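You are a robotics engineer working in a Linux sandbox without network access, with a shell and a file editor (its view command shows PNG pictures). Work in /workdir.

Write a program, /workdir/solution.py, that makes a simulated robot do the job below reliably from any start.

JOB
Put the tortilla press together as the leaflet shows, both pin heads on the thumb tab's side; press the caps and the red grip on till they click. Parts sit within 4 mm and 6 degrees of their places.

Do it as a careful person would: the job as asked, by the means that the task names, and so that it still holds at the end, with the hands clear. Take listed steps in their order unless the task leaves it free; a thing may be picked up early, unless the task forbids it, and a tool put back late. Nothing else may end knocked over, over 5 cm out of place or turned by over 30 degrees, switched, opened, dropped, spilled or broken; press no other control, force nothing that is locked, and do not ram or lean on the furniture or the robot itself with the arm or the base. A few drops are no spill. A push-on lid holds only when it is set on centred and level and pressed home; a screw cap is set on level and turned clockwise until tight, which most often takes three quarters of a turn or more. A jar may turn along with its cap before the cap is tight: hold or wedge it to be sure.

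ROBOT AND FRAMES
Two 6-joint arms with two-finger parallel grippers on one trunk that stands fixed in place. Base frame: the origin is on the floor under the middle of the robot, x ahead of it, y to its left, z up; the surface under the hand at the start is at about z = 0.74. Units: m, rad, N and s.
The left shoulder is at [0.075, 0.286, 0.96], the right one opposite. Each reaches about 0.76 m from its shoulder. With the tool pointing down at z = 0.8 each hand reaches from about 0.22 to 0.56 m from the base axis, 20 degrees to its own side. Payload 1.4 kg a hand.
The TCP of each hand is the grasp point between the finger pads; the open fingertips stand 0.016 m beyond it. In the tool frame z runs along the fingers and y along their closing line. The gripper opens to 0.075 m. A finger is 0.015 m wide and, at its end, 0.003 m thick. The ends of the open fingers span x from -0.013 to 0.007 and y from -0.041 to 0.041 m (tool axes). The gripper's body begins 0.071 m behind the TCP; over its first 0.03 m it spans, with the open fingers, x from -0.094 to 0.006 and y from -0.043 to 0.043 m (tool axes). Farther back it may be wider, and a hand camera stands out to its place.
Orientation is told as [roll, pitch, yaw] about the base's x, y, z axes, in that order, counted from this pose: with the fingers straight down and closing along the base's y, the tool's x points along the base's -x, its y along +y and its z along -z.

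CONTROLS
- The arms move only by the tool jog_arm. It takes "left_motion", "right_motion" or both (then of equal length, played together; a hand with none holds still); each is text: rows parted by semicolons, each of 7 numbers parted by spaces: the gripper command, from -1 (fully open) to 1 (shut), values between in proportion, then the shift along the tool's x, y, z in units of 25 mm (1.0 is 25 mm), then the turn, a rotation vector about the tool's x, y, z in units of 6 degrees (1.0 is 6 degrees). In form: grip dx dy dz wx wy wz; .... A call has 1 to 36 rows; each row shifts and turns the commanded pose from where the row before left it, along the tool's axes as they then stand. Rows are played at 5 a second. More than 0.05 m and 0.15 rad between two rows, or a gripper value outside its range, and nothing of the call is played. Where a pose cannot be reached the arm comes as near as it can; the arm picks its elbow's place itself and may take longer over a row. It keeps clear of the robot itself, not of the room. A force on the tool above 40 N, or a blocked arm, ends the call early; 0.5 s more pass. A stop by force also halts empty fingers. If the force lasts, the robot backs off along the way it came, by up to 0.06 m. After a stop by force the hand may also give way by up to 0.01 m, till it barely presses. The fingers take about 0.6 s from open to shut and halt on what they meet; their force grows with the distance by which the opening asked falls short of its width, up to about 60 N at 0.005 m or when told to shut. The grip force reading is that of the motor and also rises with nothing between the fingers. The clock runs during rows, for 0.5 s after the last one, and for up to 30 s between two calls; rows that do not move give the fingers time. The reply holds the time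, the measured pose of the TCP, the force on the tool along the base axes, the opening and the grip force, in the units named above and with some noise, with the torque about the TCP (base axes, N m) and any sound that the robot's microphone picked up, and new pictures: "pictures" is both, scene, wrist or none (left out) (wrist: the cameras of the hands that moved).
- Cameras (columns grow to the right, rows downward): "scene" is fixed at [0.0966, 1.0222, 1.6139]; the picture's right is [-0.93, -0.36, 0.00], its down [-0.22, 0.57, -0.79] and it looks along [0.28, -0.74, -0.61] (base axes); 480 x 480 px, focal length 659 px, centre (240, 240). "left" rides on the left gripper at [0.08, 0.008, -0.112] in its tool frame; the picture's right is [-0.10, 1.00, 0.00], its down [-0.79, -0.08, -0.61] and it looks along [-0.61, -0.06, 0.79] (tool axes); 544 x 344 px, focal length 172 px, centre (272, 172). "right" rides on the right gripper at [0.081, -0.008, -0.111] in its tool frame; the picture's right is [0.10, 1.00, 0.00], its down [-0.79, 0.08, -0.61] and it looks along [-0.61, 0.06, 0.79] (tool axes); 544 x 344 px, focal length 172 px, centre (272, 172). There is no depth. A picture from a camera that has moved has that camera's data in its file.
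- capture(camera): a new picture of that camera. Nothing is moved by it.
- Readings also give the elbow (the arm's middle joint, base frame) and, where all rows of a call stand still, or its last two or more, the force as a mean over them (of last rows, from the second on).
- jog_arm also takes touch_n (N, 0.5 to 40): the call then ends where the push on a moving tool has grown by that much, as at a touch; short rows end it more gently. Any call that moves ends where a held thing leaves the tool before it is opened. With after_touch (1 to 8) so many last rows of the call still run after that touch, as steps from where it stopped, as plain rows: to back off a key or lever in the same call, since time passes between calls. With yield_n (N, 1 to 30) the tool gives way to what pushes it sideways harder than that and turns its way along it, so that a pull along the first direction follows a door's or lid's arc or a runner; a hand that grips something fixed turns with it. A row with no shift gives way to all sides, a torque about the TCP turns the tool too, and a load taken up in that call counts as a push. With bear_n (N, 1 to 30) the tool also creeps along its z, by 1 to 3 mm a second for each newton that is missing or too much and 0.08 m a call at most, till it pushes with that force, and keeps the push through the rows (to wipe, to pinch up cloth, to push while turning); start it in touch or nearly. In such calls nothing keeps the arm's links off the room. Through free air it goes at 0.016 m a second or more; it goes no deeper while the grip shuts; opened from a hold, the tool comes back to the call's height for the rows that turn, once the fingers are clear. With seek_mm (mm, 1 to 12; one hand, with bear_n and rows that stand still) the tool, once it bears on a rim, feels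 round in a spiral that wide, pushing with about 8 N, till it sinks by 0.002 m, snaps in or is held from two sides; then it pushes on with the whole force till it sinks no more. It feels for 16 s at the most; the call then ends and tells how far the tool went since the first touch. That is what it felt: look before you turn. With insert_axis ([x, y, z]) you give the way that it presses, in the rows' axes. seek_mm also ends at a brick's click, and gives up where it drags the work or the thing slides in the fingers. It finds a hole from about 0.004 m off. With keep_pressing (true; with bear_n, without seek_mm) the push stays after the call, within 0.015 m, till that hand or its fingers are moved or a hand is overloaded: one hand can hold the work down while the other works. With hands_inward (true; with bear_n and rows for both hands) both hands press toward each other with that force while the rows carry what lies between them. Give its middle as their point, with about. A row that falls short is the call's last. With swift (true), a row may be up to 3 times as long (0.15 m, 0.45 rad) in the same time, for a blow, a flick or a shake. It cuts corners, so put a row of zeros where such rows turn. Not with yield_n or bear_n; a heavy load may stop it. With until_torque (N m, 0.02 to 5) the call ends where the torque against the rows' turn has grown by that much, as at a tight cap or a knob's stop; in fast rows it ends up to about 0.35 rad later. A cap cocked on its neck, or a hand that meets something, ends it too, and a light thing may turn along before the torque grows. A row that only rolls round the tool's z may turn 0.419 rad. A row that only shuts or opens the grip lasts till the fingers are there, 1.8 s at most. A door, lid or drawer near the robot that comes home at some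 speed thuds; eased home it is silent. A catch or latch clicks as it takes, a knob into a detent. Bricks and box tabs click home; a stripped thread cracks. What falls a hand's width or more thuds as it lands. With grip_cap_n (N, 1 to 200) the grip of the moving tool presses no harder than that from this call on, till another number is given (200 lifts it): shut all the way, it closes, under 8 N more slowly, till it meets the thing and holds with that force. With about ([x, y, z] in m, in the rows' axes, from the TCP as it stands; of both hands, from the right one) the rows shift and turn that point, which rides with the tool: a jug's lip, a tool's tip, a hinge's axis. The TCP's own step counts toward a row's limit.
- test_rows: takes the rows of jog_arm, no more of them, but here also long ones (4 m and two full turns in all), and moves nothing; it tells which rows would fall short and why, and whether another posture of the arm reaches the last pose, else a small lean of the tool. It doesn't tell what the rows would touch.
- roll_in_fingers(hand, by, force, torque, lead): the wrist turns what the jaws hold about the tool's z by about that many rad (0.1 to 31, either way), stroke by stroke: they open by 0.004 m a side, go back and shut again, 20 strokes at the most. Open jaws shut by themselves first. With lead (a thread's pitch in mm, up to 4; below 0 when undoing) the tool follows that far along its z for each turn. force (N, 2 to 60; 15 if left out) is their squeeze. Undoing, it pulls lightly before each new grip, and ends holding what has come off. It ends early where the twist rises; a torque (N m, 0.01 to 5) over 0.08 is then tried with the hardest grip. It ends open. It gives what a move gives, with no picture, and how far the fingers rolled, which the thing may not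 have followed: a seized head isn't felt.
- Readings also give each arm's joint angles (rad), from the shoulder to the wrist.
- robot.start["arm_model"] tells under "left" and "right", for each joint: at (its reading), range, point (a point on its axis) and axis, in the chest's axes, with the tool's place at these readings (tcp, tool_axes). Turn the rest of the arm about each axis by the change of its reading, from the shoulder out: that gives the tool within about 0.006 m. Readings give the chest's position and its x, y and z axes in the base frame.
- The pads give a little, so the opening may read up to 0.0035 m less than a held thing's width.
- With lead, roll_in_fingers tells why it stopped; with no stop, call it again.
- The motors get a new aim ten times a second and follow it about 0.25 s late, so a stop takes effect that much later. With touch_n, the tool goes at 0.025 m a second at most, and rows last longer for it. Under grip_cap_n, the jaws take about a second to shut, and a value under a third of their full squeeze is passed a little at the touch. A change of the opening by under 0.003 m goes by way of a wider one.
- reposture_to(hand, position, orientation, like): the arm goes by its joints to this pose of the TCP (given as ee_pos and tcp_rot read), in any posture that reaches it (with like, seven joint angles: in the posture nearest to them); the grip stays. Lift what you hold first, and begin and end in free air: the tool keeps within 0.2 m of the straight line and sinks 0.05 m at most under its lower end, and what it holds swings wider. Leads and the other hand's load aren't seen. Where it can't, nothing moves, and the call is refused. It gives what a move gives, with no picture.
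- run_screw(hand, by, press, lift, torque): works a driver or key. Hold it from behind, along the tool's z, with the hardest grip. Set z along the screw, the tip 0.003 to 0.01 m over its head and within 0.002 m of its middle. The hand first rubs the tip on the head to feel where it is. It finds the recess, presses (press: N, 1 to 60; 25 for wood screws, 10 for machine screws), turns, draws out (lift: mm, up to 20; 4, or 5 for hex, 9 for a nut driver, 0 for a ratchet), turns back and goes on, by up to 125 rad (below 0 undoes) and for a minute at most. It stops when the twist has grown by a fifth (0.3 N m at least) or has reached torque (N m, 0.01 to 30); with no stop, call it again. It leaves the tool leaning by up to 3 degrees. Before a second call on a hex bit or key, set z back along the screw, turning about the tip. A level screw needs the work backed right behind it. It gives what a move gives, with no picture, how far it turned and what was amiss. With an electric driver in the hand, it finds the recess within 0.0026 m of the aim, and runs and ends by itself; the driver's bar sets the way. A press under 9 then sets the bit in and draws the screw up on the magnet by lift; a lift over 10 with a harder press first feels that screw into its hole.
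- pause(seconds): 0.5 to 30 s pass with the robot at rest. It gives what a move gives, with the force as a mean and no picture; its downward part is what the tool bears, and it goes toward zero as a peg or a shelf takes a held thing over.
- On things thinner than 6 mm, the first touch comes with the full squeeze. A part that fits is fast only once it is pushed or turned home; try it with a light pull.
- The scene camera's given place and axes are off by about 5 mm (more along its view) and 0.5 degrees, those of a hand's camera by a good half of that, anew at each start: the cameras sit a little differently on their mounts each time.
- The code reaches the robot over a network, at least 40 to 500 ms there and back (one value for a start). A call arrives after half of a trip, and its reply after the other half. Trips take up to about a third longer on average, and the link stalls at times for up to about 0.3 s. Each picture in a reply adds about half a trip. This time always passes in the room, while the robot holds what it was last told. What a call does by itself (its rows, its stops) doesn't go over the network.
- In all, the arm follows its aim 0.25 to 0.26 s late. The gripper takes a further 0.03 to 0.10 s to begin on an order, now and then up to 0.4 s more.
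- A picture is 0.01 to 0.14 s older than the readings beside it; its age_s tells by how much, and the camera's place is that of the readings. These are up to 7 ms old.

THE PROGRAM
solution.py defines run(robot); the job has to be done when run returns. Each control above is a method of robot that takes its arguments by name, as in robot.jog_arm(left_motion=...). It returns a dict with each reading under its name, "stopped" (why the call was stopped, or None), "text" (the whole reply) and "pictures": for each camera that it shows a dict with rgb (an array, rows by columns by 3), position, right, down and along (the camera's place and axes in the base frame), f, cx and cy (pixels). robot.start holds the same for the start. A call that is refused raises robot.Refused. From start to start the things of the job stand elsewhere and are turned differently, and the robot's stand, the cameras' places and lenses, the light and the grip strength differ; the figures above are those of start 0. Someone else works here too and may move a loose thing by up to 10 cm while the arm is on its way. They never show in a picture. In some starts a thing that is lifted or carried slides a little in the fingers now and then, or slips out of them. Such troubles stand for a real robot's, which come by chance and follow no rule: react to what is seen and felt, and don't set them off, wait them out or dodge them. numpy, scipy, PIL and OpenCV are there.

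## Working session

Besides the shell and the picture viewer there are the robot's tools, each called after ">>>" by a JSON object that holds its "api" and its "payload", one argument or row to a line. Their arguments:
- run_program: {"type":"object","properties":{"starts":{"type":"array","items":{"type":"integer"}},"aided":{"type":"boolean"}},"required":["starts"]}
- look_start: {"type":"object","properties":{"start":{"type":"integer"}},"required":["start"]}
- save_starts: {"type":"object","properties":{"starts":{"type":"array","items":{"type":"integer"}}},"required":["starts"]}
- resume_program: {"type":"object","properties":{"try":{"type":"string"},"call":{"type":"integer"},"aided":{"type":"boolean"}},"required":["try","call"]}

Start 0 reads:
time_s: 0.0
left_ee_pos: [0.2639, 0.0646, 0.9698]
left_tcp_rot: [-0.016, -0.002, -0.009]
left_ft_force: [0.0, -0.1, -0.2]
left_torque: [0.01, 0.02, -0.01]
left_finger_gap: 0.0748
left_grasp_force: 0.1
left_joint angles: [0.756, 0.257, 0.0, 1.574, 1.299, 1.56, 0.745]
left_elbow: [0.1241, 0.2419, 1.2121]
right_ee_pos: [0.2503, -0.4798, 0.9659]
right_tcp_rot: [0.004, 0.012, -0.009]
right_ft_force: [0.7, -0.2, 0.7]
right_torque: [0.03, 0.01, 0.03]
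right_finger_gap: 0.075
right_grasp_force: 0.0
right_joint angles: [-0.653, 0.101, 0.0, 1.777, 1.276, 1.574, -0.644]
right_elbow: [0.0974, -0.3299, 1.2247]
chest position: [-0.0001, 0.0001, 0.9599]
chest axes: [[1.0, 0.0, 0.0], [0.0, 1.0, 0.0], [0.0, 0.0, 1.0]]
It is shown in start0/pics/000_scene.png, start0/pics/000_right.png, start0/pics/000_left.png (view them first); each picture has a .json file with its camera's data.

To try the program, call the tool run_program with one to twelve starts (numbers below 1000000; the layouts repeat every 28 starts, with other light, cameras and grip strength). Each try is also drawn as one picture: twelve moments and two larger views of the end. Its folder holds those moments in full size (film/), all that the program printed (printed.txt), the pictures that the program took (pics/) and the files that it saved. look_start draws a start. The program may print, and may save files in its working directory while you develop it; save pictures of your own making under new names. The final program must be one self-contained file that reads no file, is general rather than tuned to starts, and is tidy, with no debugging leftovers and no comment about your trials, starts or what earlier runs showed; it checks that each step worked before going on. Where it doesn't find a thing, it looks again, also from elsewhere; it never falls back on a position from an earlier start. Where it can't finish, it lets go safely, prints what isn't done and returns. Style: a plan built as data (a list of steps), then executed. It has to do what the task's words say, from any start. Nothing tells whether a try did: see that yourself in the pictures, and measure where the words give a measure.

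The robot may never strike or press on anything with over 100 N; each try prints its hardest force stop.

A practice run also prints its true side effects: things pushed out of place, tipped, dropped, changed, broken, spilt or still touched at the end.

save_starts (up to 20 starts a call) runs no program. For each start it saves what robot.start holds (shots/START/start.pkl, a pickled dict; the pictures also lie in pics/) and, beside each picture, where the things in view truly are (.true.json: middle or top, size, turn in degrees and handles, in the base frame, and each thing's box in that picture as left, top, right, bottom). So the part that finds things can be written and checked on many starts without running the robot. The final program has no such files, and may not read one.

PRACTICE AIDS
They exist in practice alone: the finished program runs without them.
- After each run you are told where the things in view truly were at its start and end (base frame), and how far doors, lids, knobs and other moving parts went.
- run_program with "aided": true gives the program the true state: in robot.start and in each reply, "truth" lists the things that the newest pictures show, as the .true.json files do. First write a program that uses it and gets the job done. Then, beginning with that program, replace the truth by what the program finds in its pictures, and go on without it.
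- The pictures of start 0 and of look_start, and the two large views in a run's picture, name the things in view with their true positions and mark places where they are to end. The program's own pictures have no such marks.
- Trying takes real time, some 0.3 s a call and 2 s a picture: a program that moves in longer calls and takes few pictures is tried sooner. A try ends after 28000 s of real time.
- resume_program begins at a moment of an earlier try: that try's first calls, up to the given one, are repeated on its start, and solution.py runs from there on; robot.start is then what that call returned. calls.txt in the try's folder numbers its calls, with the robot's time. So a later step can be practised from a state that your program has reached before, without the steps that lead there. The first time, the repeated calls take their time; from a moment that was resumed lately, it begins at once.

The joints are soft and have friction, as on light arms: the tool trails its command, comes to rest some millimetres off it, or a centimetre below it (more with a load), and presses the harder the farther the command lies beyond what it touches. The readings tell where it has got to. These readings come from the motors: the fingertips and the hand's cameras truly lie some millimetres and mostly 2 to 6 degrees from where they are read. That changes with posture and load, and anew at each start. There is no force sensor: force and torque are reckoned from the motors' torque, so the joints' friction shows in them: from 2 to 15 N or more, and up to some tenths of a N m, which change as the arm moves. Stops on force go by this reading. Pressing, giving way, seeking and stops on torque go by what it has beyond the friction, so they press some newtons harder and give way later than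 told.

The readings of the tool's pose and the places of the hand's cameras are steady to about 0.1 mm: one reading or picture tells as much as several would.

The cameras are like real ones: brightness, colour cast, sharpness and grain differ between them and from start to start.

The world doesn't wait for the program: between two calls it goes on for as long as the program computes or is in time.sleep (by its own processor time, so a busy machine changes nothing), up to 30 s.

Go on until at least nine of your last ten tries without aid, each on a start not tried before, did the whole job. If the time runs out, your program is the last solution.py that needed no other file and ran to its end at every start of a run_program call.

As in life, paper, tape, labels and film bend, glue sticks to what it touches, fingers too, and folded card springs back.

```bash
cd /workdir; ls -laR . | head -50; cat start0/pics/*.json; nproc; python3 -V; pip list 2>/dev/null
```

```text
.:
total 16
drwxr-xr-x  4 agent agent 4096 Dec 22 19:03 .
drwxr-xr-x 22 root  root  4096 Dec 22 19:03 ..
drwxr-xr-x  2 agent agent 4096 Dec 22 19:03 pics
drwxr-xr-x  3 agent agent 4096 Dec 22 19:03 start0

./pics:
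total 8
drwxr-xr-x 2 agent agent 4096 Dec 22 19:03 .
drwxr-xr-x 4 agent agent 4096 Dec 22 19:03 ..

./start0:
total 12
drwxr-xr-x 3 agent agent 4096 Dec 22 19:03 .
drwxr-xr-x 4 agent agent 4096 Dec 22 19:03 ..
drwxr-xr-x 2 agent agent 4096 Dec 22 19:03 pics

./start0/pics:
total 732
drwxr-xr-x 2 agent agent   4096 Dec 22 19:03 .
drwxr-xr-x 3 agent agent   4096 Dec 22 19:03 ..
-rw-r--r-- 1 agent agent    199 Jan  1  1970 000_left.json
-rw-r--r-- 1 agent agent 204160 Jan  1  1970 000_left.png
-rw-r--r-- 1 agent agent    197 Jan  1  1970 000_right.json
-rw-r--r-- 1 agent agent 218235 Jan  1  1970 000_right.png
-rw-r--r-- 1 agent agent    199 Jan  1  1970 000_scene.json
-rw-r--r-- 1 agent agent 300795 Jan  1  1970 000_scene.png
{"position": [0.1845, 0.0751, 1.0808], "right": [0.1072, 0.9941, -0.0151], "down": [0.7859, -0.0754, 0.6137], "along": [0.609, -0.0776, -0.7894], "f": 171.7, "cx": 272.0, "cy": 172.0, "age_s": 0.112}{"position": [0.1704, -0.4874, 1.0779], "right": [-0.0887, 0.996, 0.0062], "down": [0.7953, 0.067, 0.6024], "along": [0.5997, 0.0584, -0.7981], "f": 171.7, "cx": 272.0, "cy": 172.0, "age_s": 0.106}{"position": [0.0966, 1.0222, 1.6139], "right": [-0.9336, -0.3583, 0.0], "down": [-0.2183, 0.5688, -0.7929], "along": [0.2841, -0.7403, -0.6093], "f": 659.4, "cx": 240.0, "cy": 240.0, "age_s": 0.112}2
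Python 3.13.15
```

View /workdir/start0/pics/000_scene.png

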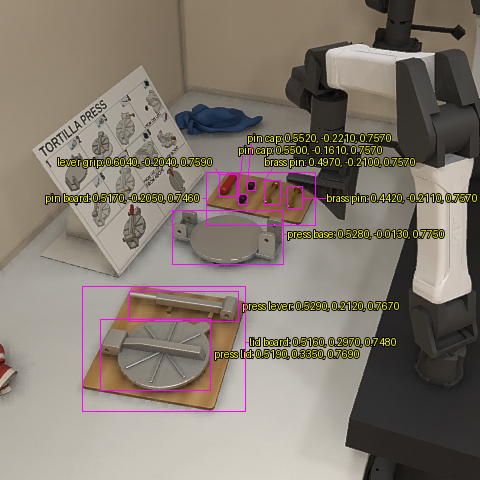

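View /workdir/start0/pics/000_right.png

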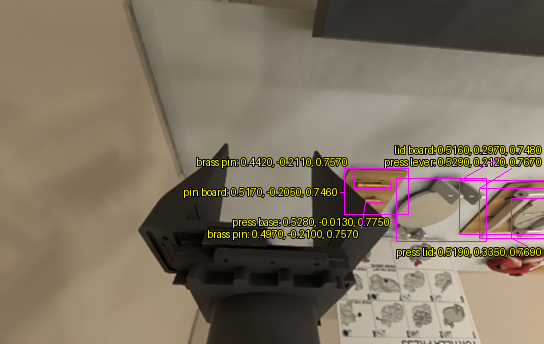

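View /workdir/start0/pics/000_left.png

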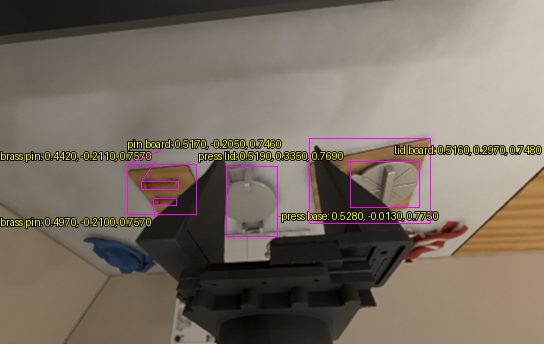

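>>> {"api": "save_starts", "payload": {
  "starts": [0,1,2,3,4,5,6,7,8,9,10,11,12,13,14,15,16,17,18,19]
}}

```text
shots/0: start.pkl, pics/000_scene.true.json, pics/000_right.true.json, pics/000_left.true.json
shots/1: start.pkl, pics/000_scene.true.json, pics/000_right.true.json, pics/000_left.true.json
shots/2: start.pkl, pics/000_scene.true.json, pics/000_right.true.json, pics/000_left.true.json
shots/3: start.pkl, pics/000_scene.true.json, pics/000_right.true.json, pics/000_left.true.json
shots/4: start.pkl, pics/000_scene.true.json, pics/000_right.true.json, pics/000_left.true.json
shots/5: start.pkl, pics/000_scene.true.json, pics/000_right.true.json, pics/000_left.true.json
shots/6: start.pkl, pics/000_scene.true.json, pics/000_right.true.json, pics/000_left.true.json
shots/7: start.pkl, pics/000_scene.true.json, pics/000_right.true.json, pics/000_left.true.json
shots/8: start.pkl, pics/000_scene.true.json, pics/000_right.true.json, pics/000_left.true.json
shots/9: start.pkl, pics/000_scene.true.json, pics/000_right.true.json, pics/000_left.true.json
shots/10: start.pkl, pics/000_scene.true.json, pics/000_right.true.json, pics/000_left.true.json
shots/11: start.pkl, pics/000_scene.true.json, pics/000_right.true.json, pics/000_left.true.json
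shots/12: start.pkl, pics/000_scene.true.json, pics/000_right.true.json, pics/000_left.true.json
shots/13: start.pkl, pics/000_scene.true.json, pics/000_right.true.json, pics/000_left.true.json
shots/14: start.pkl, pics/000_scene.true.json, pics/000_right.true.json, pics/000_left.true.json
shots/15: start.pkl, pics/000_scene.true.json, pics/000_right.true.json, pics/000_left.true.json
shots/16: start.pkl, pics/000_scene.true.json, pics/000_right.true.json, pics/000_left.true.json
shots/17: start.pkl, pics/000_scene.true.json, pics/000_right.true.json, pics/000_left.true.json
shots/18: start.pkl, pics/000_scene.true.json, pics/000_right.true.json, pics/000_left.true.json
shots/19: start.pkl, pics/000_scene.true.json, pics/000_right.true.json, pics/000_left.true.json
```

>>> {"api": "look_start", "payload": {
  "start": 1
}}

```text
time_s: 0.0
left_ee_pos: [0.271, 0.4483, 0.9976]
left_tcp_rot: [0.01, 0.009, 0.009]
left_ft_force: [0.0, 0.9, -0.5]
left_torque: [0.05, 0.01, 0.03]
left_finger_gap: 0.0751
left_grasp_force: 0.1
left_joint angles: [-0.52, 0.091, 0.0, 1.662, 1.391, 1.583, -0.513]
left_elbow: [0.0977, 0.322, 1.2248]
right_ee_pos: [0.2507, -0.4736, 0.965]
right_tcp_rot: [-0.002, 0.015, -0.009]
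right_ft_force: [-0.1, 0.6, 0.3]
right_torque: [0.01, 0.0, 0.0]
right_finger_gap: 0.075
right_grasp_force: 0.2
right_joint angles: [-0.634, 0.089, 0.0, 1.794, 1.269, 1.581, -0.623]
right_elbow: [0.0967, -0.3278, 1.2216]
chest position: [-0.0, -0.0, 0.9598]
chest axes: [[1.0, 0.0004, 0.0], [-0.0004, 1.0, 0.0], [0.0, 0.0, 1.0]]
pictures: runs/002_start1/pics/000_scene.png, runs/002_start1/pics/000_right.png, runs/002_start1/pics/000_left.png
```

```bash
cd /workdir; ls -R shots/0 runs; cat shots/0/pics/000_scene.true.json; echo; python3 -c "
import pickle,pprint
d=pickle.load(open('shots/0/start.pkl','rb'))
for k,v in d.items():
    if k=='pictures':
        for c,p in v.items(): print(c,{a:(b if a!='rgb' else b.shape) for a,b in p.items()})
    else: print(k, repr(v))
"; python3 -c "import numpy,scipy,cv2,PIL;print(numpy.__version__,scipy.__version__,cv2.__version__,PIL.__version__)"; python3 -c "import matplotlib"; python3 -c "import torch"; which gcc g++ cc; free -g
```

```text
runs:
002_start1

runs/002_start1:
pics

runs/002_start1/pics:
000_left.json
000_left.png
000_right.json
000_right.png
000_scene.json
000_scene.png

shots/0:
pics
start.pkl

shots/0/pics:
000_left.json
000_left.png
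000_left.true.json
000_right.json
000_right.png
000_right.true.json
000_scene.json
000_scene.png
000_scene.true.json
{"time_s": 0.0, "things": [{"name": "press base", "centre": [0.528, -0.013, 0.775], "size": [0.16, 0.228, 0.071], "yaw": -88.0, "tilt": 0, "foot_top_z": [0.74, 0.811], "box": [172, 210, 283, 264]}, {"name": "press lid", "centre": [0.519, 0.335, 0.769], "size": [0.166, 0.189, 0.026], "yaw": -81.0, "tilt": 0, "foot_top_z": [0.756, 0.782], "box": [100, 319, 210, 390]}, {"name": "press lever", "centre": [0.529, 0.212, 0.767], "size": [0.041, 0.022, 0.207], "yaw": -81.0, "tilt": 90, "foot_top_z": [0.756, 0.778], "box": [129, 291, 238, 321]}, {"name": "brass pin", "centre": [0.442, -0.211, 0.757], "size": [0.018, 0.018, 0.087], "yaw": -179.0, "tilt": 90, "foot_top_z": [0.748, 0.766], "box": [287, 186, 302, 208]}, {"name": "brass pin", "centre": [0.497, -0.21, 0.757], "size": [0.018, 0.018, 0.087], "yaw": -179.0, "tilt": 90, "foot_top_z": [0.748, 0.766], "box": [264, 180, 280, 204]}, {"name": "lever grip", "centre": [0.604, -0.204, 0.759], "size": [0.022, 0.022, 0.07], "yaw": -179.0, "tilt": 90, "foot_top_z": [0.747, 0.771], "box": [219, 174, 237, 196]}, {"name": "pin cap", "centre": [0.55, -0.161, 0.757], "size": [0.018, 0.018, 0.016], "yaw": -179.0, "tilt": 90, "foot_top_z": [0.747, 0.767], "box": [238, 194, 247, 204]}, {"name": "pin cap", "centre": [0.552, -0.221, 0.757], "size": [0.018, 0.018, 0.016], "yaw": -179.0, "tilt": 90, "foot_top_z": [0.747, 0.767], "box": [247, 181, 255, 190]}, {"name": "lid board", "centre": [0.516, 0.297, 0.748], "size": [0.26, 0.23, 0.016], "yaw": -81.0, "tilt": 0, "foot_top_z": [0.74, 0.756], "box": [82, 286, 245, 411]}, {"name": "pin board", "centre": [0.517, -0.205, 0.746], "size": [0.15, 0.23, 0.013], "yaw": -89.0, "tilt": 0,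 "foot_top_z": [0.74, 0.753], "box": [206, 172, 315, 225]}]}
stopped None
text 'time_s: 0.0\nleft_ee_pos: [0.2639, 0.0646, 0.9698]\nleft_tcp_rot: [-0.016, -0.002, -0.009]\nleft_ft_force: [0.0, -0.1, -0.2]\nleft_torque: [0.01, 0.02, -0.01]\nleft_finger_gap: 0.0748\nleft_grasp_force: 0.1\nleft_joint angles: [0.756, 0.257, 0.0, 1.574, 1.299, 1.56, 0.745]\nleft_elbow: [0.1241, 0.2419, 1.2121]\nright_ee_pos: [0.2503, -0.4798, 0.9659]\nright_tcp_rot: [0.004, 0.012, -0.009]\nright_ft_force: [0.7, -0.2, 0.7]\nright_torque: [0.03, 0.01, 0.03]\nright_finger_gap: 0.075\nright_grasp_force: 0.0\nright_joint angles: [-0.653, 0.101, 0.0, 1.777, 1.276, 1.574, -0.644]\nright_elbow: [0.0974, -0.3299, 1.2247]\nchest position: [-0.0001, 0.0001, 0.9599]\nchest axes: [[1.0, 0.0, 0.0], [0.0, 1.0, 0.0], [0.0, 0.0, 1.0]]'
time_s 0.0
left_ee_pos [0.2639, 0.0646, 0.9698]
left_tcp_rot [-0.016, -0.002, -0.009]
left_ft_force [0.0, -0.1, -0.2]
left_torque [0.01, 0.02, -0.01]
left_finger_gap 0.0748
left_grasp_force 0.1
left_joint angles [0.756, 0.257, 0.0, 1.574, 1.299, 1.56, 0.745]
left_elbow [0.1241, 0.2419, 1.2121]
right_ee_pos [0.2503, -0.4798, 0.9659]
right_tcp_rot [0.004, 0.012, -0.009]
right_ft_force [0.7, -0.2, 0.7]
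right_torque [0.03, 0.01, 0.03]
right_finger_gap 0.075
right_grasp_force 0.0
right_joint angles [-0.653, 0.101, 0.0, 1.777, 1.276, 1.574, -0.644]
right_elbow [0.0974, -0.3299, 1.2247]
chest position [-0.0001, 0.0001, 0.9599]
chest axes [[1.0, 0.0, 0.0], [0.0, 1.0, 0.0], [0.0, 0.0, 1.0]]
scene {'position': array([0.0966, 1.0222, 1.6139]), 'right': array([-0.9336, -0.3583,  0.    ]), 'down': array([-0.2183,  0.5688, -0.7929]), 'along': array([ 0.2841, -0.7403, -0.6093]), 'f': 659.4, 'cx': 240.0, 'cy': 240.0, 'age_s': 0.112, 'rgb': (480, 480, 3)}
right {'position': array([ 0.1704, -0.4874,  1.0779]), 'right': array([-0.0887,  0.996 ,  0.0062]), 'down': array([0.7953, 0.067 , 0.6024]), 'along': array([ 0.5997,  0.0584, -0.7981]), 'f': 171.7, 'cx': 272.0, 'cy': 172.0, 'age_s': 0.106, 'rgb': (344, 544, 3)}
left {'position': array([0.1845, 0.0751, 1.0808]), 'right': array([ 0.1072,  0.9941, -0.0151]), 'down': array([ 0.7859, -0.0754,  0.6137]), 'along': array([ 0.609 , -0.0776, -0.7894]), 'f': 171.7, 'cx': 272.0, 'cy': 172.0, 'age_s': 0.112, 'rgb': (344, 544, 3)}
arm_model {'left': {'at': [0.75538, 0.25674, 0.0, 1.57429, 1.298, 1.55998, 0.74595], 'range': [[-2.58309, 3.01942], [-1.53589, 2.05949], [0.0, 0.0], [0.03491, 3.05433], [-1.53589, 1.53589], [0.03491, 3.10669], [-2.05949, 2.05949]], 'point': [[0.06, 0.3, -0.0409], [0.0745, 0.2863, 0.0], [0.0745, 0.2863, 0.0], [0.1234, 0.2403, 0.2553], [0.307, 0.0674, 0.2503], [0.3364, 0.0397, 0.1768], [0.3077, 0.0662, 0.141]], 'axis': [[0.0, 0.0, -1.0], [0.6856, 0.728, 0.0], [0.0, 0.0, 0.0], [0.6856, 0.728, 0.0], [0.6856, 0.728, 0.0], [0.728, -0.6855, 0.0125], [-0.0016, 0.0165, 0.9999]], 'slides': [False, False, False, False, False, False, False], 'tcp': [0.2639, 0.0645, 0.0099], 'tool_axes': [[-1.0, 0.0095, -0.0018], [0.0096, 0.9998, -0.0164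], [0.0016, -0.0165, -0.9999]]}, 'right': {'at': [-0.65345, 0.10105, 0.0, 1.77692, 1.27549, 1.57464, -0.6449], 'range': [[-2.58309, 3.01942], [-1.53589, 2.05949], [0.0, 0.0], [0.03491, 3.05433], [-1.53589, 1.53589], [0.03491, 3.10669], [-2.05949, 2.05949]], 'point': [[0.06, -0.3, -0.0409], [0.0759, -0.3121, 0.0], [0.0759, -0.3121, 0.0], [0.0971, -0.3283, 0.2627], [0.2969, -0.4814, 0.2458], [0.3275, -0.5048, 0.1713], [0.2957, -0.4807, 0.1365]], 'axis': [[0.0, 0.0, 1.0], [0.608, 0.794, 0.0], [0.0, 0.0, 0.0], [0.608, 0.794, 0.0], [0.608, 0.794, 0.0], [-0.7939, 0.6079, 0.0119], [-0.0118, 0.0041, -0.9999]], 'slides': [False, False, False, False, False, False, False], 'tcp': [0.2502, -0.4798, 0.006], 'tool_axes': [[-0.9999, 0.0086, 0.0119], [0.0086, 1.0, 0.004], [-0.0118, 0.0041, -0.9999]]}}
2.3.5 1.16.1 4.12.0 12.3.0
               total        used        free      shared  buff/cache   available
Mem:               3           0           3           0           0           3
Swap:              0           0           0Traceback (most recent call last):
  File "<string>", line 1, in <module>
    import matplotlib
ModuleNotFoundError: No module named 'matplotlib'
Traceback (most recent call last):
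  File "<string>", line 1, in <module>
    import torch
ModuleNotFoundError: No module named 'torch'
which: no gcc in (/usr/local/sbin:/usr/local/bin:/usr/sbin:/usr/bin:/sbin:/bin)
which: no g++ in (/usr/local/sbin:/usr/local/bin:/usr/sbin:/usr/bin:/sbin:/bin)
which: no cc in (/usr/local/sbin:/usr/local/bin:/usr/sbin:/usr/bin:/sbin:/bin)
```

```bash
cd /workdir; python3 -c "
from PIL import Image
im=Image.open('shots/0/pics/000_scene.png'); print(im.size)
im.resize((1440,1440),Image.LANCZOS).save('/tmp/a.png')
"
```

```text
(480, 480)
```

View /tmp/a.png

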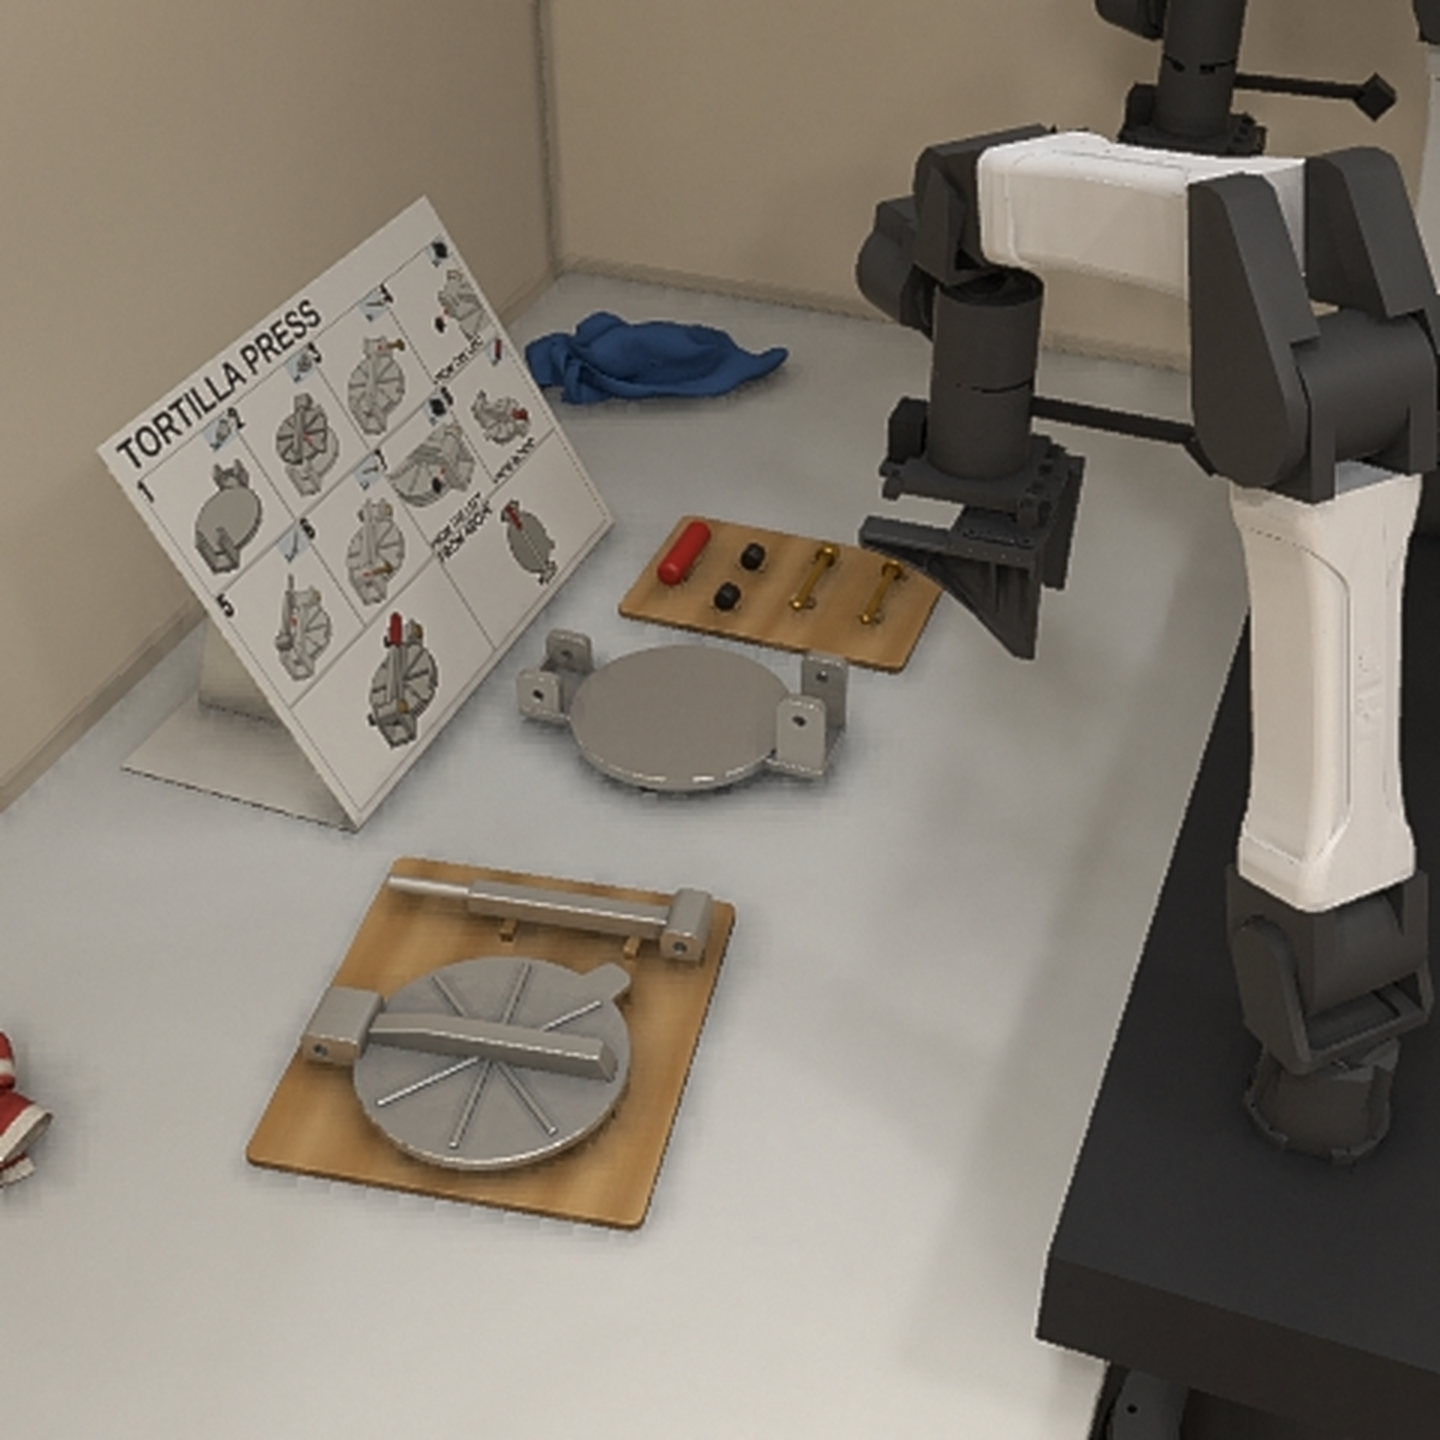

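>>> {"api": "save_starts", "payload": {
  "starts": [20,21,22,23,24,25,26,27]
}}

```text
shots/20: start.pkl, pics/000_scene.true.json, pics/000_right.true.json, pics/000_left.true.json
shots/21: start.pkl, pics/000_scene.true.json, pics/000_right.true.json, pics/000_left.true.json
shots/22: start.pkl, pics/000_scene.true.json, pics/000_right.true.json, pics/000_left.true.json
shots/23: start.pkl, pics/000_scene.true.json, pics/000_right.true.json, pics/000_left.true.json
shots/24: start.pkl, pics/000_scene.true.json, pics/000_right.true.json, pics/000_left.true.json
shots/25: start.pkl, pics/000_scene.true.json, pics/000_right.true.json, pics/000_left.true.json
shots/26: start.pkl, pics/000_scene.true.json, pics/000_right.true.json, pics/000_left.true.json
shots/27: start.pkl, pics/000_scene.true.json, pics/000_right.true.json, pics/000_left.true.json
```

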